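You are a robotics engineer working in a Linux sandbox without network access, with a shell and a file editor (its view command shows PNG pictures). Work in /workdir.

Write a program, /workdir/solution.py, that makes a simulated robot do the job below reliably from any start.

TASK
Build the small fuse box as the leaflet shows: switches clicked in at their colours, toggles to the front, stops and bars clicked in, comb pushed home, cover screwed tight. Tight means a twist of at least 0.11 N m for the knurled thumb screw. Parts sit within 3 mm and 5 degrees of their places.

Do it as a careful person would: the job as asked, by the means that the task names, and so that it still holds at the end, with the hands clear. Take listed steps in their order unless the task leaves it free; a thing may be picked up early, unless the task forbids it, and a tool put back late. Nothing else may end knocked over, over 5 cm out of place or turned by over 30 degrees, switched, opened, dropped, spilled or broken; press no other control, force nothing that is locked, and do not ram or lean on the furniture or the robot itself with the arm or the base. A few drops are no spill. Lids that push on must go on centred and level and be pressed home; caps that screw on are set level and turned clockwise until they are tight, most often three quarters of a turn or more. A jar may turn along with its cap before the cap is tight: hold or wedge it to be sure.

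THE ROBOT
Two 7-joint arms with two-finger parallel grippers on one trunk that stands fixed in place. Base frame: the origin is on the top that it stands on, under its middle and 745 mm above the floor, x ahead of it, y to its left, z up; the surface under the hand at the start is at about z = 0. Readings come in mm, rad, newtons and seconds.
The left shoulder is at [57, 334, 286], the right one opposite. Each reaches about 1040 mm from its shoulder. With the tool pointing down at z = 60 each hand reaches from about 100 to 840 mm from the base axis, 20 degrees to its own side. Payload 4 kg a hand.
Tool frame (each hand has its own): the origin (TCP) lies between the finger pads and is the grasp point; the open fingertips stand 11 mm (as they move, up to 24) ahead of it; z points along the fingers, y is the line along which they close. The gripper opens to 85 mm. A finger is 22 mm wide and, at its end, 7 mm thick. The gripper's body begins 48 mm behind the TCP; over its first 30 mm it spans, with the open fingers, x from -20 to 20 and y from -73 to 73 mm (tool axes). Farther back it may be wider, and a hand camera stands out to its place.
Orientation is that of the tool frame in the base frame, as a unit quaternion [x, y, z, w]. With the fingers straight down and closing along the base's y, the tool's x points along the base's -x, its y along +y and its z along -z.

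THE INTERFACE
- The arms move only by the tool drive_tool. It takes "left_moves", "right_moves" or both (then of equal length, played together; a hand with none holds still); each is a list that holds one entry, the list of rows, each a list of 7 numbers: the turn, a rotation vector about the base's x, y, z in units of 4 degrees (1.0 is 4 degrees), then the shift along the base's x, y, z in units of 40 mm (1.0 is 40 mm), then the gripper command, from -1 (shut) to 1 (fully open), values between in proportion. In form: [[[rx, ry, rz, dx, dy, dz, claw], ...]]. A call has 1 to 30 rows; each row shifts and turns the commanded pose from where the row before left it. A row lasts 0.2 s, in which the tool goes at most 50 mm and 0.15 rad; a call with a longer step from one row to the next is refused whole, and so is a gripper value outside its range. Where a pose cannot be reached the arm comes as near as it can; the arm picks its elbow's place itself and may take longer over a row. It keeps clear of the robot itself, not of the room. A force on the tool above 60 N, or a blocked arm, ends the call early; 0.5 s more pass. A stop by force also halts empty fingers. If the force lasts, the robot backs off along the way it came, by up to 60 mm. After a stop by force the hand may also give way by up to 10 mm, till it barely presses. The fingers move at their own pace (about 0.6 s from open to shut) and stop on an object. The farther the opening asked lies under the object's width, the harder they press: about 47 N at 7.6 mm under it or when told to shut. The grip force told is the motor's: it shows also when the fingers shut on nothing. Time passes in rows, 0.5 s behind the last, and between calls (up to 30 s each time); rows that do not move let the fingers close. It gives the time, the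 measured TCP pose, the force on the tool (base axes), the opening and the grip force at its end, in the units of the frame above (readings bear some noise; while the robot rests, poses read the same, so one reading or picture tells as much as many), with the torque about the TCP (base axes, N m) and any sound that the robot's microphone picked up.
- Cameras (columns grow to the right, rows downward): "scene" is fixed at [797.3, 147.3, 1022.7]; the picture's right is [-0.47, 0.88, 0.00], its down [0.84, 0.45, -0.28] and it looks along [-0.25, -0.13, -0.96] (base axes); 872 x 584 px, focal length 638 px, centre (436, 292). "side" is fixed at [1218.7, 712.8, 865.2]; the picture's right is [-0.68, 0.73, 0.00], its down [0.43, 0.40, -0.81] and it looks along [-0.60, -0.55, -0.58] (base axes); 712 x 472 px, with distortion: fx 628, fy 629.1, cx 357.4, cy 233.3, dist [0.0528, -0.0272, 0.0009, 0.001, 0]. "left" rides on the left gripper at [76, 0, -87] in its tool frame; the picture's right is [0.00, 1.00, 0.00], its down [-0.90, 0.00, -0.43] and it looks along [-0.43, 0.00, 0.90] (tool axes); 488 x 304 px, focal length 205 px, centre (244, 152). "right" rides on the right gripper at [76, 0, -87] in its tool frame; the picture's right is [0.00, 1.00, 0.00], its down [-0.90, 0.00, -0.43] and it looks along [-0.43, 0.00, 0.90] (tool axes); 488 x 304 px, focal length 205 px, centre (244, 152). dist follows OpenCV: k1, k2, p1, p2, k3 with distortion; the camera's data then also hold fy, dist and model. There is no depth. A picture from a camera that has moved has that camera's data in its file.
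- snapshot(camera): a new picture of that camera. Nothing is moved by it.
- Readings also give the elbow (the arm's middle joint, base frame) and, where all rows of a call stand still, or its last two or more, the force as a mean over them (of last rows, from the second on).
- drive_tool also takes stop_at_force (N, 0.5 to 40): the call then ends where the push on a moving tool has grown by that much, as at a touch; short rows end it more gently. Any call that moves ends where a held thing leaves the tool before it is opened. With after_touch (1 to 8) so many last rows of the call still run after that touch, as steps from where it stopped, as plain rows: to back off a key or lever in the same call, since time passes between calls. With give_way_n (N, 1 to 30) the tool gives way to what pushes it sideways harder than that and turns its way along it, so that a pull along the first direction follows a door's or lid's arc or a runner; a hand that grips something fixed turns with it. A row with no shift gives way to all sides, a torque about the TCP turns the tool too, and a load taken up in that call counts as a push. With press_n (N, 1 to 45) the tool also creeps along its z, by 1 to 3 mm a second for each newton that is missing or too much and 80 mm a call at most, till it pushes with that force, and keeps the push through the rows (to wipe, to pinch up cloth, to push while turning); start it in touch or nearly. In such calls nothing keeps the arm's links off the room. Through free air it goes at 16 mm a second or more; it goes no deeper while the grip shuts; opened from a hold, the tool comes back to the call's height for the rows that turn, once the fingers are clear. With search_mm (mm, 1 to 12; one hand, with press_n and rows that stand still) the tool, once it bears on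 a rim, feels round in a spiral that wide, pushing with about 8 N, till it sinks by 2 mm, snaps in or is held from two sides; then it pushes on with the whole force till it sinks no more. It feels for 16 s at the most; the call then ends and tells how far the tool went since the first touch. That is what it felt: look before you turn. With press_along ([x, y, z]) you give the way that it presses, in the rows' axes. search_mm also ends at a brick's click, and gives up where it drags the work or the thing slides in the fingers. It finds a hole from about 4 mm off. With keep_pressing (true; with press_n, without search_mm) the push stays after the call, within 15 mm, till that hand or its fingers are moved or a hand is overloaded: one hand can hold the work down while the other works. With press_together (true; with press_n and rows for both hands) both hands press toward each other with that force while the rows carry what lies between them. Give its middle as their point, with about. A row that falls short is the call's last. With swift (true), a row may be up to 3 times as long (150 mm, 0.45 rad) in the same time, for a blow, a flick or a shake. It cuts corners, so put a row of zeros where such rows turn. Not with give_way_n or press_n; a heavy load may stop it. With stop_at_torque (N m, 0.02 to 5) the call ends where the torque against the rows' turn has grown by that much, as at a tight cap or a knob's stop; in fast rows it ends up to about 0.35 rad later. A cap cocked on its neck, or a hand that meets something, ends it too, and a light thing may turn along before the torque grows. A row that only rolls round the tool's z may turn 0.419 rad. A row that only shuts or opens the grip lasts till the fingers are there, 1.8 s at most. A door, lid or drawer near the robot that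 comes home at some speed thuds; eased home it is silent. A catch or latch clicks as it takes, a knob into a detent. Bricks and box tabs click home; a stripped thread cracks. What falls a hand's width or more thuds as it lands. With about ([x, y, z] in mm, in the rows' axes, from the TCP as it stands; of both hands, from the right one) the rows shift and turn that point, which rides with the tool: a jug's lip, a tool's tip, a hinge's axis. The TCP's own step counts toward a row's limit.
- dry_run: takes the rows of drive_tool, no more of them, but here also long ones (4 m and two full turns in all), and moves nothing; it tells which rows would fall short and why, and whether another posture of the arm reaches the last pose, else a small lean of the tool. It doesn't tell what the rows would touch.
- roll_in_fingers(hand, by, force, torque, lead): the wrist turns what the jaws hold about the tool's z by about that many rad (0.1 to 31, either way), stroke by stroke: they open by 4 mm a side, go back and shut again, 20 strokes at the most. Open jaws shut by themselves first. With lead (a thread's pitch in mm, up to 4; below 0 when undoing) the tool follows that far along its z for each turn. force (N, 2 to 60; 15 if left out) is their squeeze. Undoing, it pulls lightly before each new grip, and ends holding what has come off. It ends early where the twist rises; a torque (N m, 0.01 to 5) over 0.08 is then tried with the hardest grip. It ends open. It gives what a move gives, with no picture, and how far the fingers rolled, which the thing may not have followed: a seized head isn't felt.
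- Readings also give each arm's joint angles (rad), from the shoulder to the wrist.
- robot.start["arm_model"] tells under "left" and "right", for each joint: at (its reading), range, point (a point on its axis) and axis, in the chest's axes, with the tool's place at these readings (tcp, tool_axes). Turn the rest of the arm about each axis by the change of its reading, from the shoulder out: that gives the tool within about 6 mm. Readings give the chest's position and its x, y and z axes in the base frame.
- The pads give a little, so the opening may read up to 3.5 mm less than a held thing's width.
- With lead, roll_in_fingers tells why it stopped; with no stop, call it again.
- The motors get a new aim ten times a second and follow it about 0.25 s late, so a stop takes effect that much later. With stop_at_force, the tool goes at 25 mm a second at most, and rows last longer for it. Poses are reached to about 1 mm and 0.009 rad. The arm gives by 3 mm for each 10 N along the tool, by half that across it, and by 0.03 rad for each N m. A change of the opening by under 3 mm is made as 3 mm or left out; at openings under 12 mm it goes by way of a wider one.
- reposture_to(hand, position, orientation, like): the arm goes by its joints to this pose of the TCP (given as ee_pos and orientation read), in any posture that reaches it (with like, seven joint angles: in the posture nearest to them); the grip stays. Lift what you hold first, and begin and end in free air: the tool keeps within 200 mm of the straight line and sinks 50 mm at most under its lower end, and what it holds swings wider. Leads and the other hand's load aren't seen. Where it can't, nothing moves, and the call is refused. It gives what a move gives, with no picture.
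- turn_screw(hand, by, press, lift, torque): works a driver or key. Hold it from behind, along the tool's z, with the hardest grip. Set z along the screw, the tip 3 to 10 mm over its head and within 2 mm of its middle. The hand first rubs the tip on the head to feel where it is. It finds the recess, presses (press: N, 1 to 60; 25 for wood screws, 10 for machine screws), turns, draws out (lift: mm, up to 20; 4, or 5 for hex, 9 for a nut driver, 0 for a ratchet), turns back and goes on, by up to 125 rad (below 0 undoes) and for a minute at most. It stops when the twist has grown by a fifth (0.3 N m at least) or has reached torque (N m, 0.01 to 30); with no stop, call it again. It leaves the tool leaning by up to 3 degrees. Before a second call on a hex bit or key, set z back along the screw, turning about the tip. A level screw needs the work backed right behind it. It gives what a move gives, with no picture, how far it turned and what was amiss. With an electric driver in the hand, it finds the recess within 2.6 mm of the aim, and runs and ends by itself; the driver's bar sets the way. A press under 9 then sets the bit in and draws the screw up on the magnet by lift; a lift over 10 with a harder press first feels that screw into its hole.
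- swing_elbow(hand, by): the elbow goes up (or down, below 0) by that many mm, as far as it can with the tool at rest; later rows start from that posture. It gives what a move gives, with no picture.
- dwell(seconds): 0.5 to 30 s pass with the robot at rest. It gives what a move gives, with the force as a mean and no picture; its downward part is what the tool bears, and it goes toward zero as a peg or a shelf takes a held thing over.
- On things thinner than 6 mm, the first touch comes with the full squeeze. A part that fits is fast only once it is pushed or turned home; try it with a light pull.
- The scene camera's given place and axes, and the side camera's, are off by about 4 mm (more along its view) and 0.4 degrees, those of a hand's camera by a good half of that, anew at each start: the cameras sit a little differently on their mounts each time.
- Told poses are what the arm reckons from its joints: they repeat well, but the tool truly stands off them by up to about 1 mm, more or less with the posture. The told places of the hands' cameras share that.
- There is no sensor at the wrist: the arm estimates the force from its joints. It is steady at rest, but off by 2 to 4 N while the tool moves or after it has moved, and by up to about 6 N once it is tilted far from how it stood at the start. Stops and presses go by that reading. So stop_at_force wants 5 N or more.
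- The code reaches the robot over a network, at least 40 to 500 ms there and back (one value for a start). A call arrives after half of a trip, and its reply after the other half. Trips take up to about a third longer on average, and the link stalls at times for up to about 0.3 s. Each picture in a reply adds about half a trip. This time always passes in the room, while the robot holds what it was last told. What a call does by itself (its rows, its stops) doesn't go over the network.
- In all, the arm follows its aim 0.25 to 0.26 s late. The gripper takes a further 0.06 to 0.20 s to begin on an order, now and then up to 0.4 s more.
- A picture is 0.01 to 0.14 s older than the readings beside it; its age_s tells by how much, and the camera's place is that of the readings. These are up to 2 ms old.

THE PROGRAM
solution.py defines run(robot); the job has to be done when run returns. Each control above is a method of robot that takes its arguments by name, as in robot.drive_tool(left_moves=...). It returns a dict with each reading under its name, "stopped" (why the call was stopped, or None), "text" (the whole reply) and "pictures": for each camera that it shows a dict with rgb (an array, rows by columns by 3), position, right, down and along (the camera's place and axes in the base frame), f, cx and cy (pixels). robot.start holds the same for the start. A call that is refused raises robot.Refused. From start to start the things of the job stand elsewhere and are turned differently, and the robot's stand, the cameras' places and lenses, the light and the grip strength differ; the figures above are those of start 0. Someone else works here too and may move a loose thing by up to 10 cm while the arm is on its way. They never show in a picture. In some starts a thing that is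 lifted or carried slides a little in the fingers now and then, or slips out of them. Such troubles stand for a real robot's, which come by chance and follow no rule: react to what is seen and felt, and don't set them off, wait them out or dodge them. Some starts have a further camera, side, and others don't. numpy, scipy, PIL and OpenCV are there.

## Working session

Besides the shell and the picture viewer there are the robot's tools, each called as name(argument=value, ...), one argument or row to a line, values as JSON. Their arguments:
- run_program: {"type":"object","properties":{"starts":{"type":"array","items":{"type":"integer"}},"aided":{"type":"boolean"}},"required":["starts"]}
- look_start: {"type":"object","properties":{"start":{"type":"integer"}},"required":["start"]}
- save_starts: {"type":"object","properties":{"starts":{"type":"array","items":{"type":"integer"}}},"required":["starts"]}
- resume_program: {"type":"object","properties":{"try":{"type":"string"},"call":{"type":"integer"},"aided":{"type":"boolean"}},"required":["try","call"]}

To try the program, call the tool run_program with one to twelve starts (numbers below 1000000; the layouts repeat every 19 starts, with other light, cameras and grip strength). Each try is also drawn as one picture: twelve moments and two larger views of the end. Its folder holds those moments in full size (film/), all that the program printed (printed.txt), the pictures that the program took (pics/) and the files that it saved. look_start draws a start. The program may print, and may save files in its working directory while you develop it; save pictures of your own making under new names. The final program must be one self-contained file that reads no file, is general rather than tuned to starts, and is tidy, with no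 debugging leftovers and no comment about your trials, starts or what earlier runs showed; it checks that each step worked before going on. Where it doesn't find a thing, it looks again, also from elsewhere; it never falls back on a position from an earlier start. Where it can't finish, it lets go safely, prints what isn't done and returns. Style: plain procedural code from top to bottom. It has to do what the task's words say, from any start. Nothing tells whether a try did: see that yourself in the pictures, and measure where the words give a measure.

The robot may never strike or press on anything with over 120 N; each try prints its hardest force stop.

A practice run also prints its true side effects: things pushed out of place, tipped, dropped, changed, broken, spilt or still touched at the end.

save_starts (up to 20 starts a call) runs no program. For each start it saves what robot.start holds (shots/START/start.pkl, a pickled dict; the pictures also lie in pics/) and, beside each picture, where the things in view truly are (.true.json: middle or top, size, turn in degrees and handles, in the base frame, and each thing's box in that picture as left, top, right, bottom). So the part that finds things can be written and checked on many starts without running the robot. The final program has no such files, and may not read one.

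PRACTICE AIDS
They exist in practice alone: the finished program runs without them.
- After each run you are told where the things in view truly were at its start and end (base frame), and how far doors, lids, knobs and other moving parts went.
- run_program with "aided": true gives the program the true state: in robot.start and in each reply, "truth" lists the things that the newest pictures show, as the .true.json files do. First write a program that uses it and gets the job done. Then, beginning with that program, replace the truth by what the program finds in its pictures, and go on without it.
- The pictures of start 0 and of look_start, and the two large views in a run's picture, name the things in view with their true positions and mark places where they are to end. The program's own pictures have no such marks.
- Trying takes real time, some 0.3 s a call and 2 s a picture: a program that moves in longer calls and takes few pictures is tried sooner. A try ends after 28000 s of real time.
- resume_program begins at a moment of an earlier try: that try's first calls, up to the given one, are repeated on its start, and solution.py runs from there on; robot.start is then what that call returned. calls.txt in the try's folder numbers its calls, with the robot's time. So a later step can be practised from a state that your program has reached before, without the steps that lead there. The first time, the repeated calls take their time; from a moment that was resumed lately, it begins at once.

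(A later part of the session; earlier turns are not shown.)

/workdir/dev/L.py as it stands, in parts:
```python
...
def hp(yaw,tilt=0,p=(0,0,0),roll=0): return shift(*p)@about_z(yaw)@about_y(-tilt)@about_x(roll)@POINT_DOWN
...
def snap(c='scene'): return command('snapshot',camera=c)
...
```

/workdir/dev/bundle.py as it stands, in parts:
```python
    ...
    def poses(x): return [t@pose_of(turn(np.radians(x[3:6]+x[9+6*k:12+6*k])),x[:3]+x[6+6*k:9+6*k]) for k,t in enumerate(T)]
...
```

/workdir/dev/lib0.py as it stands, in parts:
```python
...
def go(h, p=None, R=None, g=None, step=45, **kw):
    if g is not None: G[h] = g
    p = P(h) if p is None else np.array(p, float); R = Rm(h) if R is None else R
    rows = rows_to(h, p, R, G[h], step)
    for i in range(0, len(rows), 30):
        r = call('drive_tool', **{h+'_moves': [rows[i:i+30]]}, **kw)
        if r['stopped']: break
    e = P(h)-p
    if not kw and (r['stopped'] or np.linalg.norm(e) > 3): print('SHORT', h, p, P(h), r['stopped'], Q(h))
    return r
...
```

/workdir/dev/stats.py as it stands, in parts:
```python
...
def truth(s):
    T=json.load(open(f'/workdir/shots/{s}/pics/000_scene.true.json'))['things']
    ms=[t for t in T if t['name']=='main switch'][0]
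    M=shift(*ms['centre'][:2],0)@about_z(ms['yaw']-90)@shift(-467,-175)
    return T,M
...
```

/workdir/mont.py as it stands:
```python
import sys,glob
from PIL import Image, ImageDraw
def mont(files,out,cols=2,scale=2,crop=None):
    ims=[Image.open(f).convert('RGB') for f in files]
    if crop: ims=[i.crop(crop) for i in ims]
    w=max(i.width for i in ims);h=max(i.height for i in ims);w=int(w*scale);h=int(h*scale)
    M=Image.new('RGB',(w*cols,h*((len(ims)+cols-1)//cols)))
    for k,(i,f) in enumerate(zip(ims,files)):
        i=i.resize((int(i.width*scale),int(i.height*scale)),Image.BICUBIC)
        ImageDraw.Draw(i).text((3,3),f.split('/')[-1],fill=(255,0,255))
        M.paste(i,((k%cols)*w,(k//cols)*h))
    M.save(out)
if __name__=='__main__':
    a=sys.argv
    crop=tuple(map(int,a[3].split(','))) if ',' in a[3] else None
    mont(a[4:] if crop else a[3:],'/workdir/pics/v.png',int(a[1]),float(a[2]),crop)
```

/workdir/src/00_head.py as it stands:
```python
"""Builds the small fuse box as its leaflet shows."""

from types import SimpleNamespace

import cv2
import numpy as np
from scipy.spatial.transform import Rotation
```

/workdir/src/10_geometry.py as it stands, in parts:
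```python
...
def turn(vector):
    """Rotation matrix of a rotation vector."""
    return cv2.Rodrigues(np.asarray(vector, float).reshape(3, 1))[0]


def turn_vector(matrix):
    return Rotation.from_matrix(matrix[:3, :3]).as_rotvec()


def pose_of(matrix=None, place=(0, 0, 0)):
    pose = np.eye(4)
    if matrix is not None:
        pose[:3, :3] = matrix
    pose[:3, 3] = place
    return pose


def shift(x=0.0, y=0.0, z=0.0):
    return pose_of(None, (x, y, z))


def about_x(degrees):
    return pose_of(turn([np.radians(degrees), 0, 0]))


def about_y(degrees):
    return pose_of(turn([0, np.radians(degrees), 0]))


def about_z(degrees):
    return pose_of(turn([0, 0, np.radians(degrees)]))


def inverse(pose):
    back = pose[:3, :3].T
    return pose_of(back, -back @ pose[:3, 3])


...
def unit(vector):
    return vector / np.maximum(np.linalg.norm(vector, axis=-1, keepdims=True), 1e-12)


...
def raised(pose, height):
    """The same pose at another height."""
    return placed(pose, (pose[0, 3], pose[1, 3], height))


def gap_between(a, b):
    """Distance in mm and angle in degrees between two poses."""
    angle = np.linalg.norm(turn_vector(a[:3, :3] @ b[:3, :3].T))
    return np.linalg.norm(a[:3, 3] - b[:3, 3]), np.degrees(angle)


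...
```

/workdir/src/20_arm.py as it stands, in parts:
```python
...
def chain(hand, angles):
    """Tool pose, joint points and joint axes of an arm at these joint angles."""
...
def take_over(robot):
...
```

View /workdir/start0/pics/000_scene.png

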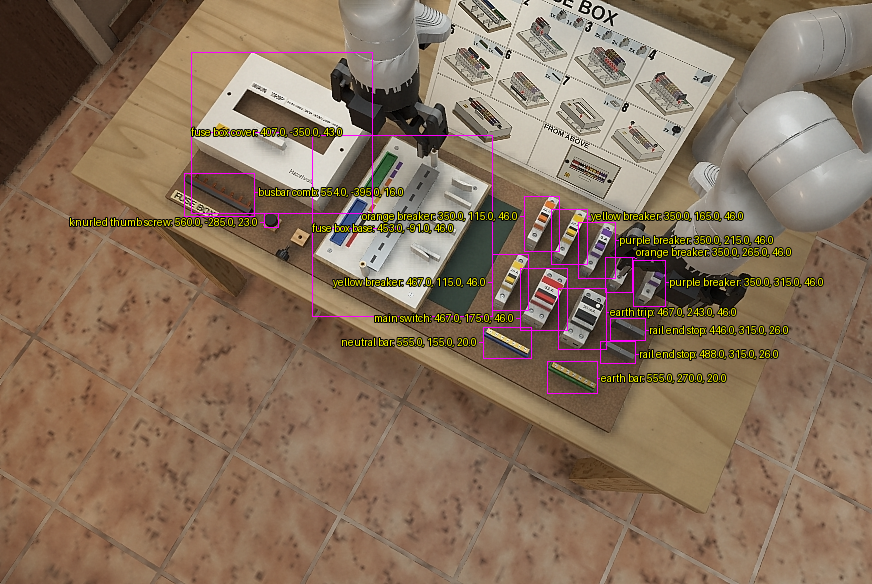

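```bash
cd /workdir/dev; cat > t1.py <<'E'
from D import *
for s in range(39):
    st=pickle.load(open(f'/workdir/shots/{s}/start.pkl','rb'))
    take_over(SimpleNamespace(start=st))
    T=json.load(open(f'/workdir/shots/{s}/pics/000_scene.true.json'))['things']
    c=st['pictures']['scene']
    if s<2:
        for h in HANDS:
            p,P,A=chain(h,np.zeros(7));print(h,p,P,A,sep='\n')
        print(st.keys(),c.keys())
    print(s,chain('left',np.zeros(7))[1][1],chain('right',np.zeros(7))[1][1],st['chest position'],sorted({t['foot_top_z'][0] for t in T}),np.array(c['position']),np.array(c['along']),round(c['f']),c['rgb'].shape,list(st['pictures']),round(st['pictures']['left']['f']),st['left_ee_pos'],st['right_ee_pos'])
E
python t1.py
```

```text
left
[[  -1.     -0.     -0.     59.77]
 [   0.     -1.     -0.    328.57]
 [  -0.     -0.      1.   1330.38]
 [   0.      0.      0.      1.  ]]
[[  59.9   330.    157.4 ]
 [  59.86  335.39  285.7 ]
 [  59.87  341.71  496.13]
 [  59.82  335.33  706.5 ]
 [  59.8   328.94  914.9 ]
 [  59.78  328.76 1020.88]
 [  59.79  328.62 1188.28]]
[[ 0.  0. -1.]
 [ 0.  1.  0.]
 [-0. -0.  1.]
 [ 0.  1. -0.]
 [-0.  0.  1.]
 [ 0.  1.  0.]
 [-0. -0.  1.]]
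right
[[  -1.     -0.      0.     59.88]
 [   0.     -1.     -0.   -328.73]
 [   0.     -0.      1.   1330.33]
 [   0.      0.      0.      1.  ]]
[[  59.9  -330.    157.4 ]
 [  59.9  -335.38  285.7 ]
 [  59.88 -341.71  496.14]
 [  59.91 -335.38  706.51]
 [  59.97 -329.02  914.96]
 [  59.92 -328.82 1020.83]
 [  59.89 -328.7  1188.33]]
[[ 0.  0.  1.]
 [ 0.  1.  0.]
 [-0.  0. -1.]
 [ 0.  1.  0.]
 [-0.  0. -1.]
 [ 0.  1.  0.]
 [-0.  0. -1.]]
dict_keys(['stopped', 'text', 'clock', 'left_ee_pos', 'left_orientation', 'left_wrist_force', 'left_ft_torque', 'left_grip_width', 'left_finger_force', 'left_joint angles', 'left_elbow', 'right_ee_pos', 'right_orientation', 'right_wrist_force', 'right_ft_torque', 'right_grip_width', 'right_finger_force', 'right_joint angles', 'right_elbow', 'chest position', 'chest axes', 'pictures', 'arm_model']) dict_keys(['position', 'right', 'down', 'along', 'f', 'cx', 'cy', 'age_s', 'rgb'])
0 [ 59.86 335.39 285.7 ] [  59.9  -335.38  285.7 ] [-0.1, 0.0, 285.7] [9.0, 10.0, 11.0] [ 797.3  147.3 1022.7] [-0.25 -0.13 -0.96] 638 (584, 872, 3) ['scene', 'right', 'left', 'side'] 205 [461.2, 287.4, 276.0] [450.0, -95.3, 301.1]
left
[[  -1.     -0.      0.     59.92]
 [   0.     -1.     -0.    328.66]
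 [   0.     -0.      1.   1330.49]
 [   0.      0.      0.      1.  ]]
[[  59.9   330.    157.6 ]
 [  59.92  335.4   285.9 ]
 [  59.93  341.78  496.27]
 [  59.92  335.35  706.72]
 [  59.96  328.94  915.13]
 [  59.97  328.81 1020.99]
 [  59.9   328.64 1188.39]]
[[ 0.  0. -1.]
 [ 0.  1.  0.]
 [-0. -0.  1.]
 [-0.  1. -0.]
 [-0. -0.  1.]
 [-0.  1.  0.]
 [ 0. -0.  1.]]
right
[[  -1.      0.     -0.     59.85]
 [  -0.     -1.     -0.   -328.75]
 [  -0.     -0.      1.   1330.6 ]
 [   0.      0.      0.      1.  ]]
[[  59.9  -330.    157.6 ]
 [  59.93 -335.4   285.9 ]
 [  59.89 -341.71  496.31]
 [  59.84 -335.34  706.72]
 [  59.85 -329.01  915.18]
 [  59.84 -328.78 1021.1 ]
 [  59.87 -328.68 1188.6 ]]
[[ 0.  0.  1.]
 [ 0.  1.  0.]
 [ 0. -0. -1.]
 [-0.  1.  0.]
 [-0.  0. -1.]
 [-0.  1.  0.]
 [ 0.  0. -1.]]
dict_keys(['stopped', 'text', 'clock', 'left_ee_pos', 'left_orientation', 'left_wrist_force', 'left_ft_torque', 'left_grip_width', 'left_finger_force', 'left_joint angles', 'left_elbow', 'right_ee_pos', 'right_orientation', 'right_wrist_force', 'right_ft_torque', 'right_grip_width', 'right_finger_force', 'right_joint angles', 'right_elbow', 'chest position', 'chest axes', 'pictures', 'arm_model']) dict_keys(['position', 'right', 'down', 'along', 'f', 'cx', 'cy', 'age_s', 'rgb'])
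1 [ 59.92 335.4  285.9 ] [  59.93 -335.4   285.9 ] [-0.1, 0.0, 285.9] [9.0, 10.0, 11.0] [ 694.4 -196.1 1065.5] [-0.15  0.19 -0.97] 600 (584, 872, 3) ['scene', 'right', 'left', 'side'] 205 [403.5, 220.8, 348.6] [436.2, -144.4, 267.3]
2 [ 60.02 335.32 285.9 ] [  60.05 -335.46  285.9 ] [-0.0, -0.1, 285.9] [8.0, 9.0, 11.0] [ 675.5  222.4 1082.3] [-0.18 -0.19 -0.97] 802 (584, 872, 3) ['scene', 'right', 'left', 'side'] 205 [507.3, 411.9, 260.1] [451.2, -89.4, 259.1]
3 [ 60.14 335.51 285.8 ] [  60.11 -335.23  285.8 ] [0.1, 0.1, 285.8] [9.0, 10.0, 11.0] [ 791.  -282.2 1386.5] [-0.21  0.2  -0.96] 802 (584, 872, 3) ['scene', 'right', 'left', 'side'] 205 [473.9, 265.7, 281.2] [442.5, -124.1, 288.2]
4 [ 59.92 335.61 285.8 ] [  59.85 -335.13  285.8 ] [-0.1, 0.2, 285.8] [6.0, 9.0, 11.0] [ 875.9 -367.1 1370.1] [-0.25  0.24 -0.94] 802 (584, 872, 3) ['scene', 'right', 'left', 'side'] 205 [418.0, 191.5, 302.0] [429.8, -164.9, 255.6]
5 [ 59.92 335.51 285.7 ] [  59.89 -335.27  285.7 ] [-0.1, 0.1, 285.7] [9.0, 10.0, 11.0] [ 763.6 -252.7 1031.8] [-0.26  0.28 -0.92] 773 (584, 872, 3) ['scene', 'right', 'left', 'side'] 205 [480.9, 253.6, 317.4] [365.2, -85.8, 355.7]
6 [ 60.04 335.58 286.  ] [  59.99 -335.19  286.  ] [-0.0, 0.2, 286.0] [9.0, 11.0] [ 793.9  -35.4 1053.2] [-0.18  0.05 -0.98] 576 (584, 872, 3) ['scene', 'right', 'left', 'side'] 205 [474.0, 266.7, 270.0] [446.0, -112.8, 283.0]
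7 [ 60.06 335.38 285.7 ] [  60.12 -335.36  285.7 ] [0.1, -0.0, 285.7] [9.0, 10.0, 11.0] [ 927.1 -276.3 1377.9] [-0.29  0.19 -0.94] 802 (584, 872, 3) ['scene', 'right', 'left', 'side'] 205 [444.3, 312.4, 255.3] [431.2, -160.6, 285.9]
8 [ 60.24 335.25 285.7 ] [  60.21 -335.47  285.7 ] [0.2, -0.1, 285.7] [9.0, 10.0, 11.0] [ 799.1  146.4 1033.4] [-0.31 -0.07 -0.95] 711 (584, 872, 3) ['scene', 'right', 'left', 'side'] 205 [393.6, 375.3, 325.9] [375.6, -19.6, 364.9]
9 [ 60.1  335.23 285.8 ] [  60.07 -335.45  285.8 ] [0.1, -0.1, 285.8] [9.0, 10.0, 11.0] [ 766.4 -220.4 1037. ] [-0.24  0.22 -0.95] 793 (584, 872, 3) ['scene', 'right', 'left', 'side'] 205 [501.1, 350.9, 264.5] [442.8, -123.2, 298.6]
10 [ 59.87 335.51 285.8 ] [  59.91 -335.31  285.8 ] [-0.1, 0.1, 285.8] [9.0, 10.0, 11.0] [ 786.4  -43.3 1090.4] [-0.12  0.07 -0.99] 603 (584, 872, 3) ['scene', 'right', 'left', 'side'] 205 [507.6, 368.4, 281.4] [443.3, -122.6, 266.1]
11 [ 59.97 335.49 285.9 ] [  60.01 -335.28  285.9 ] [-0.0, 0.1, 285.9] [9.0, 10.0, 11.0] [ 789.4  205.4 1014.8] [-0.25 -0.1  -0.96] 730 (584, 872, 3) ['scene', 'right', 'left', 'side'] 205 [483.9, 398.8, 349.1] [447.9, -103.6, 271.6]
12 [ 60.01 335.62 285.7 ] [  60.02 -335.21  285.7 ] [0.0, 0.2, 285.7] [9.0, 10.0, 11.0] [ 622.3 -197.2 1099.3] [-0.03  0.22 -0.98] 665 (584, 872, 3) ['scene', 'right', 'left', 'side'] 205 [457.5, 294.0, 331.6] [447.2, -107.5, 323.0]
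13 [ 59.84 335.38 285.8 ] [  59.81 -335.4   285.8 ] [-0.2, 0.0, 285.8] [9.0, 11.0] [ 877.8 -184.6 1396. ] [-0.29  0.15 -0.95] 802 (584, 872, 3) ['scene', 'right', 'left', 'side'] 205 [390.9, 242.0, 358.9] [442.0, -129.4, 328.6]
14 [ 59.85 335.26 285.8 ] [  59.84 -335.47  285.8 ] [-0.2, -0.1, 285.8] [9.0, 10.0, 11.0] [ 768.1 -301.8 1047.4] [-0.24  0.22 -0.95] 629 (584, 872, 3) ['scene', 'right', 'left', 'side'] 205 [446.2, 111.5, 265.7] [414.3, -200.0, 333.1]
15 [ 60.03 335.31 285.7 ] [  59.97 -335.51  285.7 ] [-0.0, -0.1, 285.7] [8.0, 9.0, 11.0] [ 838.4 -129.3 1034.8] [-0.37  0.15 -0.92] 747 (584, 872, 3) ['scene', 'right', 'left', 'side'] 205 [488.1, 239.1, 320.9] [442.3, -125.8, 288.5]
16 [ 59.96 335.46 285.8 ] [  60.04 -335.29  285.8 ] [0.0, 0.1, 285.8] [9.0, 10.0, 11.0] [ 831.4 -120.  1022.3] [-0.31  0.23 -0.92] 639 (584, 872, 3) ['scene', 'right', 'left', 'side'] 205 [451.6, 434.8, 297.5] [375.2, -28.1, 307.5]
17 [ 60.04 335.48 286.  ] [  60.05 -335.28  286.  ] [0.0, 0.1, 286.0] [9.0, 10.0, 11.0] [ 802.9 -102.3 1034.4] [-0.29  0.22 -0.93] 665 (584, 872, 3) ['scene', 'right', 'left', 'side'] 205 [456.9, 397.6, 324.6] [375.9, -13.7, 305.0]
18 [ 59.9  335.24 285.7 ] [  59.85 -335.51  285.7 ] [-0.1, -0.1, 285.7] [9.0, 10.0, 11.0] [ 831.3  -89.  1060.1] [-0.22  0.07 -0.97] 616 (584, 872, 3) ['scene', 'right', 'left', 'side'] 205 [469.1, 274.0, 353.8] [451.7, -86.3, 305.2]
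19 [ 60.06 335.58 285.8 ] [  60.08 -335.2   285.8 ] [0.1, 0.2, 285.8] [9.0, 10.0, 11.0] [ 786.9  -23.  1052.7] [-0.3  -0.   -0.95] 792 (584, 872, 3) ['scene', 'right', 'left', 'side'] 205 [517.1, 263.7, 294.6] [440.1, -132.6, 294.8]
20 [ 59.93 335.3  285.9 ] [  59.92 -335.5   285.9 ] [-0.1, -0.1, 285.9] [9.0, 10.0, 11.0] [ 704.8 -280.5 1045.5] [-0.16  0.27 -0.95] 546 (584, 872, 3) ['scene', 'right', 'left', 'side'] 205 [507.1, 340.2, 273.1] [437.8, -139.7, 286.4]
21 [ 59.88 335.31 285.8 ] [  59.86 -335.51  285.8 ] [-0.1, -0.1, 285.8] [8.0, 9.0, 11.0] [ 493.1 -184.9 1094.7] [ 0.02  0.29 -0.96] 606 (584, 872, 3) ['scene', 'right', 'left', 'side'] 205 [406.0, 214.9, 291.1] [443.5, -122.0, 270.4]
22 [ 60.11 335.32 285.7 ] [  60.06 -335.44  285.7 ] [0.1, -0.1, 285.7] [9.0, 10.0, 11.0] [ 799.4  -67.  1041.5] [-0.22  0.06 -0.97] 592 (584, 872, 3) ['scene', 'right', 'left', 'side'] 205 [469.7, 272.6, 263.7] [451.8, -85.7, 313.5]
23 [ 60.11 335.18 285.7 ] [  60.11 -335.6   285.7 ] [0.1, -0.2, 285.7] [6.0, 9.0, 11.0] [ 766.6 -260.5 1053. ] [-0.23  0.23 -0.95] 622 (584, 872, 3) ['scene', 'right', 'left', 'side'] 205 [431.6, 158.1, 339.8] [441.3, -128.2, 321.3]
24 [ 60.11 335.39 285.8 ] [  60.07 -335.33  285.8 ] [0.1, 0.0, 285.8] [9.0, 10.0, 11.0] [ 838.  -117.9 1029.4] [-0.24  0.1  -0.97] 702 (584, 872, 3) ['scene', 'right', 'left', 'side'] 205 [474.0, 266.2, 280.2] [371.8, -60.4, 341.5]
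25 [ 59.95 335.38 285.8 ] [  59.89 -335.42  285.8 ] [-0.1, -0.0, 285.8] [9.0, 11.0] [ 707.4 -115.5 1080.3] [-0.16  0.1  -0.98] 640 (584, 872, 3) ['scene', 'right', 'left', 'side'] 205 [393.5, 238.4, 323.9] [455.0, -66.9, 288.7]
26 [ 59.99 335.38 285.9 ] [  59.97 -335.41  285.9 ] [0.0, 0.0, 285.9] [9.0, 10.0, 11.0] [ 718.8 -255.6 1070.7] [-0.16  0.27 -0.95] 756 (584, 872, 3) ['scene', 'right', 'left', 'side'] 205 [452.0, 301.8, 276.0] [434.8, -151.5, 325.2]
27 [ 59.88 335.31 285.8 ] [  59.92 -335.48  285.8 ] [-0.1, -0.1, 285.8] [9.0, 10.0, 11.0] [ 716.2  158.  1098.6] [-0.2  -0.07 -0.98] 659 (584, 872, 3) ['scene', 'right', 'left', 'side'] 205 [479.8, 544.8, 267.5] [376.0, 11.1, 344.8]
28 [ 59.92 335.52 285.8 ] [  59.87 -335.24  285.8 ] [-0.1, 0.1, 285.8] [9.0, 10.0, 11.0] [ 822.5  -60.  1039.7] [-0.22  0.09 -0.97] 615 (584, 872, 3) ['scene', 'right', 'left', 'side'] 205 [511.2, 372.1, 273.9] [450.6, -88.3, 297.7]
29 [ 60.11 335.49 285.6 ] [  60.06 -335.23  285.6 ] [0.1, 0.1, 285.6] [9.0, 10.0, 11.0] [ 601.3  -52.5 1123.7] [-0.04  0.09 -1.  ] 698 (584, 872, 3) ['scene', 'right', 'left', 'side'] 205 [459.8, 289.6, 288.5] [445.2, -114.3, 288.9]
30 [ 60.15 335.38 285.8 ] [  60.09 -335.34  285.8 ] [0.1, 0.0, 285.8] [9.0, 10.0, 11.0] [ 817.4 -173.3 1394.7] [-0.22  0.18 -0.96] 802 (584, 872, 3) ['scene', 'right', 'left', 'side'] 205 [438.6, 320.9, 268.4] [374.4, -37.8, 296.3]
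31 [ 59.89 335.41 285.7 ] [  59.88 -335.35  285.7 ] [-0.1, -0.0, 285.7] [9.0, 10.0, 11.0] [ 789.3  -26.4 1071.2] [-0.14  0.05 -0.99] 574 (584, 872, 3) ['scene', 'right', 'left', 'side'] 205 [413.1, 201.6, 348.2] [454.6, -68.9, 267.3]
32 [ 59.86 335.33 285.7 ] [  59.93 -335.4   285.7 ] [-0.1, -0.0, 285.7] [9.0, 11.0] [ 715.5 -190.7 1074.9] [-0.15  0.2  -0.97] 591 (584, 872, 3) ['scene', 'right', 'left', 'side'] 205 [414.9, 197.8, 321.2] [437.8, -141.3, 259.2]
33 [ 59.93 335.41 285.7 ] [  59.89 -335.41  285.7 ] [-0.1, 0.0, 285.7] [9.0, 10.0, 11.0] [ 957.4 -137.  1361.6] [-0.36 -0.   -0.93] 802 (584, 872, 3) ['scene', 'right', 'left', 'side'] 205 [429.6, 164.0, 343.1] [421.4, -182.4, 332.8]
34 [ 59.86 335.35 286.  ] [  59.78 -335.4   286.  ] [-0.2, 0.0, 286.0] [8.0, 9.0, 11.0] [ 728.1 -253.2 1046.1] [-0.18  0.25 -0.95] 573 (584, 872, 3) ['scene', 'right', 'left', 'side'] 205 [492.2, 371.9, 358.7] [437.7, -139.8, 330.7]
35 [ 59.85 335.51 285.7 ] [  59.92 -335.23  285.7 ] [-0.1, 0.1, 285.7] [9.0, 10.0, 11.0] [ 786.  -105.7 1038.6] [-0.28  0.23 -0.93] 574 (584, 872, 3) ['scene', 'right', 'left', 'side'] 205 [412.5, 444.3, 357.9] [375.9, 16.1, 322.2]
36 [ 59.89 335.27 285.7 ] [  59.92 -335.49  285.7 ] [-0.1, -0.1, 285.7] [9.0, 10.0, 11.0] [ 726.    22.4 1068.6] [-0.26  0.09 -0.96] 754 (584, 872, 3) ['scene', 'right', 'left', 'side'] 205 [406.1, 361.8, 324.3] [375.1, -25.9, 309.2]
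37 [ 59.88 335.42 286.  ] [  59.95 -335.37  286.  ] [-0.1, 0.0, 286.0] [9.0, 10.0, 11.0] [ 583.2  -75.  1125. ] [-0.07  0.07 -1.  ] 725 (584, 872, 3) ['scene', 'right', 'left', 'side'] 205 [450.3, 304.5, 281.8] [369.0, -72.4, 361.9]
38 [ 59.99 335.42 285.7 ] [  59.98 -335.41  285.7 ] [-0.0, -0.0, 285.7] [9.0, 10.0, 11.0] [ 729.7  -59.8 1070.9] [-0.27  0.06 -0.96] 756 (584, 872, 3) ['scene', 'right', 'left', 'side'] 205 [489.9, 235.4, 263.2] [443.7, -124.5, 259.7]
```

```bash
cd /workdir; cp -r src dev/src_old; cat > src/20_arm.py <<'E'
# ---------------------------------------------------------------- the arms

HANDS = ("left", "right")
OPEN = 85.0

state = SimpleNamespace()


def command(name, **arguments):
    """One call of the robot; its readings are kept."""
    reply = getattr(state.robot, name)(**arguments)
    state.readings.update(reply)
    state.heard += re.findall(r"heard: (.*)", reply["text"])
    return reply


def tool(hand):
    matrix = Rotation.from_quat(state.readings[hand + "_orientation"]).as_matrix()
    return pose_of(matrix, state.readings[hand + "_ee_pos"])


def joints(hand):
    return np.array(state.readings[hand + "_joint angles"])


def force(hand):
    return np.array(state.readings[hand + "_wrist_force"])


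def opening(hand):
    return state.readings[hand + "_grip_width"]


def other(hand):
    return "left" if hand == "right" else "right"


def chain(hand, angles):
    """Tool pose, joint points and joint axes of an arm at these joint angles."""
    model = state.arms[hand]
    matrix, offset = np.eye(3), model.chest
    points, axes = [], []
    for point, axis, change in zip(model.point, unit(model.axis), angles - model.at):
        points.append(matrix @ point + offset)
        axes.append(matrix @ axis)
        matrix = matrix @ turn(axis * change)
        offset = points[-1] - matrix @ point
    return pose_of(matrix @ model.tool_axes.T, matrix @ model.tcp + offset), np.array(points), np.array(axes)


def posture_for(hand, goal):
    """Joint angles for a tool pose with the elbow at its highest, and their strain (0 easy, over 1 at a limit)."""
    model = state.arms[hand]
    upper, fore, last = model.lengths
    wrist = goal[:3, 3] - last * goal[:3, 2] - model.shoulder
    bend = (wrist @ wrist - upper ** 2 - fore ** 2) / (2 * upper * fore)
    if abs(bend) > 0.975:
        return None, np.inf
    bend, swing = np.arccos(bend), np.arctan2(wrist[1], wrist[0])
    lift = np.arctan2(np.hypot(*wrist[:2]), wrist[2]) - np.arctan2(fore * np.sin(bend), upper + fore * np.cos(bend))
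    rest = (turn([0, 0, swing]) @ turn([0, lift + bend, 0])).T @ goal[:3, :3] @ model.upright.T
    side = 1 if rest[0, 2] > 0 else -1
    angles = model.signs * [swing, lift, 0, bend, np.arctan2(side * rest[1, 2], side * rest[0, 2]),
                            side * np.arccos(np.clip(rest[2, 2], -1, 1)),
                            np.arctan2(side * rest[2, 1], -side * rest[2, 0])]
    room = np.minimum(angles - model.range[:, 0], model.range[:, 1] - angles)
    tight = np.r_[1 - room / 0.3, 1 - (bend - 0.25) / 0.4, 1 - abs(angles[5]) / 0.4]
    return angles, np.maximum(tight, 0).sum() + (np.inf if room.min() < 0.04 else 0)


def between(start, goal, step=45.0):
    """Poses on the straight way to the goal, a row apart."""
    rotation, way = turn_vector(goal @ inverse(start)), goal[:3, 3] - start[:3, 3]
    count = int(max(np.linalg.norm(way) / step, np.linalg.norm(rotation) / 0.14)) + 1
    return [pose_of(turn(rotation * part) @ start[:3, :3], start[:3, 3] + way * part)
            for part in np.arange(1, count + 1) / count]


def drive(hand, poses, width=None, **options):
    """Play the poses as rows. Gives the last reply."""
    if width is not None:
        state.width[hand] = width
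    claw = float(np.clip(2 * state.width[hand] / OPEN - 1, -1, 1))
    for first in range(0, len(poses), 30):
        rows, last = [], state.aim[hand]
        for pose in poses[first:first + 30]:
            rotation = np.degrees(turn_vector(pose @ inverse(last))) / 4
            rows.append([*map(float, rotation), *map(float, (pose[:3, 3] - last[:3, 3]) / 40), claw])
            last = pose
        reply = command("drive_tool", **{hand + "_moves": [rows]}, **options)
        cut_short = reply["stopped"] or "out of reach" in reply["text"]
        state.aim[hand] = tool(hand) if cut_short else last
        if cut_short:
            break
    return reply


def move(hand, *goals, width=None, step=45.0, **options):
    """Go straight from one goal to the next."""
    starts = [state.aim[hand], *goals]
    return drive(hand, [pose for start, goal in zip(starts, goals) for pose in between(start, goal, step)],
                 width, **options)


def settle(hand, goal, width=None, step=45.0):
    """Go to a goal in free air and take out what the arm stands off its aim."""
    move(hand, goal, width=width, step=step)
    for _ in range(2):
        distance, angle = gap_between(tool(hand), goal)
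        if distance < 0.5 and angle < 0.3:
            break
        state.aim[hand] = tool(hand)
        move(hand, goal)
    return gap_between(tool(hand), goal)[0] < 2.5


def set_fingers(hand, width):
    return drive(hand, [state.aim[hand]], width)


def reposture(hand, goal):
    reply = command("reposture_to", hand=hand, position=goal[:3, 3].tolist(), like=posture_for(hand, goal)[0].tolist(),
                    orientation=Rotation.from_matrix(goal[:3, :3]).as_quat().tolist())
    state.aim[hand] = tool(hand)
    return reply


def take_over(robot):
    start = robot.start
    state.robot, state.readings, state.heard, state.arms = robot, dict(start), [], {}
    for hand in HANDS:
        model = SimpleNamespace(**{key: np.array(value, float) for key, value in start["arm_model"][hand].items()})
        model.chest, state.arms[hand] = np.array(start["chest position"], float), model
        pose, points, axes = chain(hand, np.zeros(7))
        model.shoulder, model.upright = np.r_[points[0, :2], points[1, 2]], pose[:3, :3]
        model.lengths, model.signs = np.diff(np.r_[points[1::2, 2], pose[2, 3]]), np.sign(axes.sum(axis=1))
    state.aim = {hand: tool(hand) for hand in HANDS}
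    state.width = {hand: OPEN for hand in HANDS}
E
sed -i 's/^from types import SimpleNamespace/import re\nfrom types import SimpleNamespace/' src/00_head.py
cd dev; cat > t1.py <<'E'
from D import *
import time
st=pickle.load(open(f'/workdir/shots/1/start.pkl','rb'))
take_over(SimpleNamespace(start=st))
print(state.arms['left'].range,state.arms['left'].lengths)
for h in HANDS:
    print(joints(h),posture_for(h,tool(h)))
    for T in (hp(0,0,(450,0,100)),hp(90,0,(450,0,100)),hp(-120,20,(650,0,100)),hp(170,40,(450,100,100),20)):
        t=time.time();a,s=posture_for(h,T);t=time.time()-t
        print(a,s,gap_between(chain(h,a)[0],T),t)
for s in (1,2,4):
  print([ (t['name'],t['centre'],t['yaw'],t['tilt']) for t in json.load(open(f'/workdir/shots/{s}/pics/000_scene.true.json'))['things'] if t['tilt']>5 or 'base' in t['name']])
E
python t1.py; cat ../shots/1/pics/000_scene.true.json | head -c 1500
```

```text
[[-3.05  3.05]
 [-2.2   2.2 ]
 [-3.05  3.05]
 [ 0.03  2.53]
 [-3.05  3.05]
 [-2.04  2.04]
 [-3.05  3.05]] [420.82 314.27 309.5 ]
[-0.02  0.14 -0.38  1.59  0.05  1.43  2.78] (array([0.31, 0.12, 0.  , 1.6 , 0.  , 1.43, 2.83]), np.float64(0.2588443955897818))
[ 0.7   0.69  0.    1.57 -0.    0.88  2.44] 0.0 (np.float64(1.3860986952818972), np.float64(0.006246487295858638)) 0.00010895729064941406
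[0.7  0.69 0.   1.57 0.   0.88 0.87] 0.0 (np.float64(1.309545111143906), np.float64(0.005221108495291964)) 0.00014352798461914062
[ 0.35  1.13  0.    0.68 -0.35  1.4  -1.33] 0.0 (np.float64(1.311259990571929), np.float64(0.011040536502781927)) 0.00010347366333007812
[ 0.26  1.02  0.    1.18 -0.4   1.61 -0.09] 0.0 (np.float64(1.2683401949295114), np.float64(0.010677847171070702)) 9.274482727050781e-05
[-0.01  0.38 -0.65  1.61  0.24  1.24  2.46] (array([ 0.46,  0.3 , -0.  ,  1.63,  0.  ,  1.21,  2.68]), np.float64(0.0))
[ 0.7   0.69 -0.    1.57  0.    0.88  2.44] 0.0 (np.float64(1.417718479610747), np.float64(0.003659758889231411)) 7.987022399902344e-05
[ 0.7   0.69 -0.    1.57  0.    0.88 -2.27] 0.0 (np.float64(1.4157465033189924), np.float64(0.00969973703113273)) 7.843971252441406e-05
{"time_s": 0.0, "things": [{"name": "fuse box base", "centre": [455.0, -69.0, 46.0], "size": [260.0, 198.0, 69.0], "yaw": -178.0, "tilt": 0, "foot_top_z": [11.0, 80.0], "box": [293, 216, 468, 388]}, {"name": "busbar comb", "centre": [554.0, -395.0, 16.0], "size": [132.0, 23.0, 14.0], "yaw": 90.0, "tilt": 0, "foot_top_z": [9.0, 23.0], "box": [272, 455, 330, 525]}, {"name": "fuse box cover", "centre": [407.0, -350.0, 43.0], "size": [250.0, 190.0, 68.0], "yaw": 90.0, "tilt": 0, "foot_top_z": [9.0, 77.0], "box": [149, 315, 341, 509]}, {"name": "main switch", "centre": [467.0, 175.0, 46.0], "size": [36.0, 85.0, 74.0], "yaw": 90.0, "tilt": 0, "foot_top_z": [9.0, 83.0], "box": [440, 175, 490, 225]}, {"name": "earth trip", "centre": [467.0, 243.0, 46.0], "size": [36.0, 85.0, 74.0], "yaw": 90.0, "tilt": 0, "foot_top_z": [9.0, 83.0], "box": [462, 149, 512, 197]}, {"name": "orange breaker", "centre": [350.0, 115.0, 46.0], "size": [18.0, 85.0, 74.0], "yaw": 90.0, "tilt": 0, "foot_top_z": [9.0, 83.0], "box":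 [373, 167, 416, 209]}, {"name": "yellow breaker", "centre": [350.0, 165.0, 46.0], "size": [18.0, 85.0, 74.0], "yaw": 90.0, "tilt": 0, "foot_top_z": [9.0, 83.0], "box": [390, 147, 432, 189]}, {"name": "yellow breaker", "centre": [467.0, 115.0, 46.0], "size": [18.0, 85.0, 74.0], "yaw": 90.0, "tilt": 0, "foot_top_z": [9.0, 83.0], "box": [423, 204, 466, 245]}, {"name": "orange breaker", "centre": [350.0, 265.0, 46.0], "size": [18.0, 85.0, 74.0], "yaw": 90.0, "tilt": 0, "foot_top_z": [9.0,Traceback (most recent call last):
  File "/workdir/dev/t1.py", line 10, in <module>
    print(a,s,gap_between(chain(h,a)[0],T),t)
                          ~~~~~^^^^^
  File "/workdir/src/20_arm.py", line 43, in chain
    for point, axis, change in zip(model.point, unit(model.axis), angles - model.at):
                                                                  ~~~~~~~^~~~~~~~~~
TypeError: unsupported operand type(s) for -: 'NoneType' and 'float'
```

```bash
cd /workdir; cat > solution.py <<'E'
import sys; sys.path.insert(0, '/workdir/dev')
from L import *
def txt(): return [l[:200] for l in state.readings['text'].split('\n') if not l.startswith(('left_', 'right_', 'chest', 'clock', 'truth')) and 'allow' not in l]
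def go(h,T):
    t=state.readings['clock'];a=joints(h);b=posture_for(h,T)[0]
    low=min(chain(h,a+(b-a)*k)[0][2,3] for k in np.linspace(0,1,11))
    try: reposture(h,T)
    except state.robot.Refused as e:
        print('REFUSED',e,low);return False
    print(h,'dt',round(state.readings['clock']-t,1),'maxdq',abs(b-a).max().round(2),'low',round(low),'dev',(joints(h)-b),np.round(gap_between(tool(h),T),1),txt());return True
def park(h):
    s=1 if h=='left' else -1
    az=s*35
    T=shift(*state.arms[h].shoulder[:2])@about_z(az)@shift(480,0,380)@about_z(s*90)@POINT_DOWN
    go(h,T)
def run(robot):
    take_over(robot)
    T0=robot.start['truth']
    for h in HANDS: park(h)
    snap(); T={(t['name'],tuple(t['centre'])):t for t in T0+state.readings['truth']}
    T=list(T.values()); json.dump(T,open('truth.json','w'))
    seen=set()
    for h in HANDS:
        for t in sorted(T,key=lambda t:t['centre'][1]):
            mine=(t['centre'][1]>-60+0.0*t['centre'][0])==(h=='left')
            if 'base' not in t['name'] and not mine: continue
            if 'breaker' in t['name'] and t['name'] in seen: continue
            seen.add(t['name'])
            z=t['foot_top_z'][1]+80+(30 if 'base' in t['name'] else 0)
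            for extra in ((0,90,180) if 'base' in t['name'] else (90 if 'cover' in t['name'] else 0,)):
                C=[shift(*t['centre'][:2],z)@about_z(t['yaw']+extra+f)@about_y(l)@POINT_DOWN for f in ((0,) if 'base' in t['name'] else (0,180)) for l in (0,20,-20)]
                G=min(C,key=lambda G:posture_for(h,G)[1]+(1+G[2,2])*5)
                if posture_for(h,raised(G,220))[1]>3: print('skip',t['name']);continue
                if tool(h)[2,3]<215: move(h,raised(state.aim[h],220))
                if go(h,raised(G,220)):
                    move(h,G); snap(h); print(t['name'],tool(h)[:3,3])
        move(h,raised(state.aim[h],220)); park(h)
    snap()
E
```

```text
(no output)
```

run_program(
  starts=[1,2],
  aided=true,
)

```text
start 1: the program ran to its end; ended at 136 s after 78 calls; force stops 0; side effects: none; picture: runs/021_start1/film.png
truly, at the start (base frame, mm): fuse box base middle [455.0, -69.0, 46.0], turned -178.0 degrees; busbar comb middle [554.0, -395.0, 16.0], turned 90.0 degrees; fuse box cover middle [407.0, -350.0, 43.0], turned 90.0 degrees; main switch middle [467.0, 175.0, 46.0], turned 90.0 degrees; earth trip middle [467.0, 243.0, 46.0], turned 90.0 degrees; orange breaker middle [350.0, 115.0, 46.0], turned 90.0 degrees; yellow breaker middle [350.0, 165.0, 46.0], turned 90.0 degrees; yellow breaker middle [467.0, 115.0, 46.0], turned 90.0 degrees; orange breaker middle [350.0, 265.0, 46.0], turned 90.0 degrees; purple breaker middle [350.0, 215.0, 46.0], turned 90.0 degrees; purple breaker middle [350.0, 315.0, 46.0], turned 90.0 degrees; rail end stop middle [446.0, 315.0, 26.0], turned -180.0 degrees; rail end stop middle [488.0, 315.0, 26.0], turned -180.0 degrees; neutral bar middle [555.0, 155.0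, 20.0], turned 90.0 degrees; earth bar middle [562.0, 261.0, 16.0], turned 96.0 degrees; knurled thumb screw middle [560.0, -285.0, 23.0], turned 90.0 degrees
truly, at the end (base frame, mm): fuse box base middle [455.0, -69.0, 46.0], turned -178.0 degrees; busbar comb middle [554.0, -395.0, 16.0], turned 90.0 degrees; fuse box cover middle [407.0, -350.0, 43.0], turned 90.0 degrees; main switch middle [467.0, 175.0, 46.0], turned 90.0 degrees; earth trip middle [467.0, 243.0, 46.0], turned 90.0 degrees; orange breaker middle [350.0, 115.0, 46.0], turned 90.0 degrees; yellow breaker middle [350.0, 165.0, 46.0], turned 90.0 degrees; yellow breaker middle [467.0, 115.0, 46.0], turned 90.0 degrees; orange breaker middle [350.0, 265.0, 46.0], turned 90.0 degrees; purple breaker middle [350.0, 215.0, 46.0], turned 90.0 degrees; purple breaker middle [350.0, 315.0, 46.0], turned 90.0 degrees; rail end stop middle [446.0, 315.0, 26.0], turned -180.0 degrees; rail end stop middle [488.0, 315.0, 26.0], turned -180.0 degrees; neutral bar middle [555.0, 155.0, 20.0], turned 90.0 degrees; earth bar middle [562.0, 261.0, 16.0], turned 96.0 degrees; knurled thumb screw middle [560.0, -285.0, 23.0], turned 90.0 degrees
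.    0.    0.    0.  ] [1.  0.3] []
left dt 7.7 maxdq 2.41 low 220 dev [ 0.    0.    0.01 -0.   -0.01  0.    0.01] [0.5 0.2] []
fuse box base [455.1 -69.3 191.2]
left dt 5.3 maxdq 1.57 low 220 dev [ 0.02 -0.    0.04  0.   -0.02 -0.    0.01] [0.3 0.2] []
fuse box base [454.4 -68.9 190.1]
left dt 14.2 maxdq 4.69 low 220 dev [-0.04  0.   -0.07  0.    0.04 -0.   -0.03] [0.4 0.4] []
fuse box base [455.4 -69.  190.2]
left dt 4.7 maxdq 1.36 low 219 dev [ 0.02 -0.    0.02  0.   -0.01 -0.    0.01] [0.3 0.2] []
orange breaker [349.9 114.6 162.6]
left dt 1.6 maxdq 0.31 low 220 dev [-0.01  0.   -0.01 -0.    0.    0.    0.  ] [0.4 0.2] []
yellow breaker [466.2 114.9 162.8]
left dt 1.4 maxdq 0.25 low 220 dev [-0.01  0.   -0.02  0.    0.01  0.   -0.  ] [0.5 0.2] []
neutral bar [555.4 155.1 111. ]
left dt 1.6 maxdq 0.33 low 220 dev [-0.02 -0.   -0.03  0.    0.01 -0.   -0.01] [0.5 0.3] []
main switch [467.1 175.3 163.1]
left dt 1.7 maxdq 0.37 low 220 dev [-0.02 -0.   -0.02  0.    0.   -0.    0.  ] [0.4 0.2] []
purple breaker [350.6 214.9 162.4]
left dt 1.5 maxdq 0.3 low 220 dev [-0.02  0.   -0.02 -0.    0.    0.    0.01] [0.6 0.4] []
earth trip [467.2 242.5 162.9]
left dt 1.6 maxdq 0.32 low 220 dev [-0.    0.    0.   -0.01 -0.    0.01  0.01] [0.5 0.2] []
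earth bar [561.4 261.2 102.5]
left dt 4.7 maxdq 1.36 low 220 dev [ 0.   -0.    0.01 -0.   -0.   -0.    0.01] [0.8 0.2] []
rail end stop [445.7 314.7 122.6]
left dt 1.1 maxdq 0.13 low 220 dev [ 0.    0.    0.01 -0.   -0.01  0.    0.01] [0.7 0.3] []
rail end stop [487.8 315.1 123.3]
left dt 5.4 maxdq 1.6 low 221 dev [-0.01  0.   -0.01 -0.    0.    0.   -0.  ] [0.5 0.3] []
right dt 9.4 maxdq 3.01 low 220 dev [ 0.01  0.    0.02 -0.   -0.01  0.    0.  ] [0.1 0.3] []
busbar comb [ 553.9 -394.6  102.7]
right dt 5.0 maxdq 1.48 low 220 dev [-0.01 -0.   -0.01  0.    0.   -0.    0.  ] [0.4 0.4] []
fuse box cover [ 406.6 -349.8  156.5]
right dt 5.7 maxdq 1.72 low 220 dev [ 0.    0.    0.01 -0.01 -0.01  0.01  0.01] [0.3 0.3] []
knurled thumb screw [ 559.7 -285.3  115.9]
right dt 3.9 maxdq 1.11 low 220 dev [-0.   -0.   -0.01 -0.    0.01 -0.   -0.01] [0.6 0.4] []
fuse box base [454.5 -69.5 189.8]
right dt 5.2 maxdq 1.56 low 220 dev [-0.04  0.   -0.06  0.    0.03 -0.   -0.02] [0.5 0.3] []
fuse box base [455.4 -69.  189.5]
right dt 5.3 maxdq 1.59 low 220 dev [-0.05  0.   -0.07 -0.    0.03  0.   -0.03] [0.6 0.3] []
fuse box base [455.4 -69.3 189.6]
right dt 3.7 maxdq 1.16 low 220 dev [-0.01  0.    0.   -0.   -0.    0.    0.  ] [0.5 0.3] []

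start 2: the program ran to its end; ended at 129 s after 74 calls; force stops 0; side effects: none; picture: runs/021_start2/film.png
truly, at the start (base frame, mm): fuse box base middle [497.0, -12.0, 46.0], turned 135.0 degrees; busbar comb middle [813.0, -170.0, 16.0], turned 135.0 degrees; fuse box cover middle [677.0, -242.0, 43.0], turned 135.0 degrees; main switch middle [348.0, 171.0, 46.0], turned 135.0 degrees; earth trip middle [314.0, 226.0, 27.0], turned 108.0 degrees; orange breaker middle [308.0, 46.0, 46.0], turned 135.0 degrees; yellow breaker middle [272.0, 81.0, 46.0], turned 135.0 degrees; yellow breaker middle [390.0, 129.0, 46.0], turned 135.0 degrees; orange breaker middle [201.0, 152.0, 46.0], turned 135.0 degrees; purple breaker middle [237.0, 117.0, 46.0], turned 135.0 degrees; purple breaker middle [166.0, 187.0, 46.0], turned 135.0 degrees; rail end stop middle [234.0, 255.0, 26.0], turned -135.0 degrees; rail end stop middle [264.0, 285.0, 26.0], turned -135.0 degrees; neutral bar middle [424.0, 219.0, 20.0], turned 135.0 degrees; earth bar middle [343.0, 301.0, 20.0], turned 135.0 degrees; knurled thumb screw middle [730.0, -101.0, 22.0], turned -170.0 degrees
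truly, at the end (base frame, mm): fuse box base middle [497.0, -12.0, 46.0], turned 135.0 degrees; busbar comb middle [813.0, -170.0, 16.0], turned 135.0 degrees; fuse box cover middle [677.0, -242.0, 43.0], turned 135.0 degrees; main switch middle [348.0, 171.0, 46.0], turned 135.0 degrees; earth trip middle [314.0, 226.0, 27.0], turned 108.0 degrees; orange breaker middle [308.0, 46.0, 46.0], turned 135.0 degrees; yellow breaker middle [272.0, 81.0, 46.0], turned 135.0 degrees; yellow breaker middle [390.0, 129.0, 46.0], turned 135.0 degrees; orange breaker middle [201.0, 152.0, 46.0], turned 135.0 degrees; purple breaker middle [237.0, 117.0, 46.0], turned 135.0 degrees; purple breaker middle [166.0, 187.0, 46.0], turned 135.0 degrees; rail end stop middle [234.0, 255.0, 26.0], turned -135.0 degrees; rail end stop middle [264.0, 285.0, 26.0], turned -135.0 degrees; neutral bar middle [424.0, 219.0, 20.0], turned 135.0 degrees; earth bar middle [343.0, 301.0, 20.0], turned 135.0 degrees; knurled thumb screw middle [730.0, -101.0, 22.0], turned -170.0 degrees
-0.    0.    0.01 -0.   -0.    0.    0.  ] [0.2 0.3] []
right dt 3.1 maxdq 0.85 low 259 dev [-0.    0.    0.   -0.01 -0.    0.01  0.  ] [1.  0.2] []
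left dt 5.0 maxdq 1.45 low 220 dev [-0.01  0.   -0.02 -0.    0.01  0.01 -0.01] [0.5 0.3] []
fuse box base [497.7 -12.5 190.7]
left dt 5.2 maxdq 1.56 low 220 dev [ 0.01 -0.    0.02  0.   -0.01 -0.    0.01] [0.1 0.1] []
fuse box base [497.2 -12.  190.4]
left dt 5.0 maxdq 1.5 low 217 dev [ 0.02  0.    0.03 -0.   -0.03  0.01  0.03] [0.5 0.2] []
fuse box base [496.7 -11.3 189.9]
left dt 8.7 maxdq 2.79 low 217 dev [-0.04  0.   -0.04 -0.    0.01  0.01 -0.01] [0.3 0.2] []
orange breaker [308.2  45.9 162.1]
left dt 1.1 maxdq 0.14 low 220 dev [-0.06 -0.   -0.07  0.    0.01 -0.   -0.02] [1.  0.2] []
yellow breaker [272.6  80.6 162.6]
left dt 1.1 maxdq 0.13 low 220 dev [-0.05 -0.   -0.05  0.    0.01 -0.   -0.  ] [0.4 0.2] []
purple breaker [237.  117.6 162.6]
left dt 1.8 maxdq 0.37 low 220 dev [-0.01  0.   -0.01 -0.    0.   -0.    0.  ] [0.7 0.1] []
main switch [347.3 170.5 163.3]
left dt 1.3 maxdq 0.21 low 220 dev [-0.01  0.   -0.02 -0.    0.    0.   -0.  ] [0.2 0.1] []
neutral bar [423.8 218.9 111.2]
left dt 8.7 maxdq 2.75 low 220 dev [ 0.09 -0.    0.09  0.    0.   -0.    0.01] [0.6 0.4] []
earth trip [312.8 226.8 124. ]
left dt 5.4 maxdq 1.62 low 215 dev [ 0.14 -0.01  0.15  0.   -0.    0.    0.01] [0.6 0.2] []
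rail end stop [233.3 254.8 122.2]
left dt 1.4 maxdq 0.26 low 220 dev [ 0.03 -0.    0.03  0.    0.    0.    0.  ] [0.3 0.2] []
rail end stop [263.8 284.9 122.4]
left dt 4.3 maxdq 1.23 low 216 dev [-0.12  0.   -0.11 -0.    0.   -0.    0.  ] [0.5 0.3] []
earth bar [342.  301.2 111.6]
left dt 3.3 maxdq 1.0 low 221 dev [ 0.01 -0.    0.04  0.   -0.02 -0.    0.02] [0.7 0.3] []
right dt 3.6 maxdq 0.93 low 220 dev [-0.01  0.   -0.02 -0.01  0.01  0.    0.  ] [0.4 0.4] []
fuse box cover [ 677.2 -242.7  157.2]
skip busbar comb
right dt 3.2 maxdq 0.85 low 216 dev [-0.    0.    0.01 -0.   -0.01  0.    0.01] [0.4 0.2] []
knurled thumb screw [ 729.7 -100.9  117. ]
right dt 4.2 maxdq 1.2 low 217 dev [ 0.   -0.    0.01  0.    0.    0.    0.  ] [0.7 0.4] []
fuse box base [497.5 -12.3 190.3]
right dt 5.2 maxdq 1.57 low 220 dev [-0.02 -0.   -0.03 -0.    0.02  0.   -0.02] [0.5 0.2] []
fuse box base [496.3 -12.  189.4]
right dt 5.2 maxdq 1.58 low 219 dev [-0.03 -0.   -0.04  0.    0.02 -0.   -0.01] [0.4 0.1] []
fuse box base [496.3 -11.8 190.4]
right dt 3.9 maxdq 1.21 low 221 dev [ 0.   -0.    0.02  0.   -0.01 -0.    0.01] [0.6 0.3] []
```

```bash
cd /workdir; python - <<'E'
s=open('solution.py').read()
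s=s.replace("    print(h,'dt',round(state.readings['clock']-t,1),'maxdq',abs(b-a).max().round(2),'low',round(low),'dev',(joints(h)-b),np.round(gap_between(tool(h),T),1),txt());return True","    if txt() or abs(joints(h)-b).max()>.25 or low<200: print(h,low,joints(h)-b,txt())\n    return True")
s=s.replace("; print(t['name'],tool(h)[:3,3])","; open('looks.txt','a').write(json.dumps(t)+'\\n')")
s=s.replace("for l in (0,20,-20)]","for l in (0,20,-20)]+[shift(*t['centre'][:2],z)@about_z(t['yaw']+extra+f)@about_x(l)@POINT_DOWN for f in (0,180) for l in (25,-25)]")
open('solution.py','w').write(s)
E
python mont.py 2 1 runs/021_start1/pics/*scene.png runs/021_start2/pics/*scene.png; ls runs/021_start1/pics | head -20
```

```text
000_left.json
000_left.png
000_right.json
000_right.png
000_scene.json
000_scene.png
000_side.json
000_side.png
004_scene.json
004_scene.png
008_left.json
008_left.png
013_left.json
013_left.png
018_left.json
018_left.png
023_left.json
023_left.png
027_left.json
027_left.png
```

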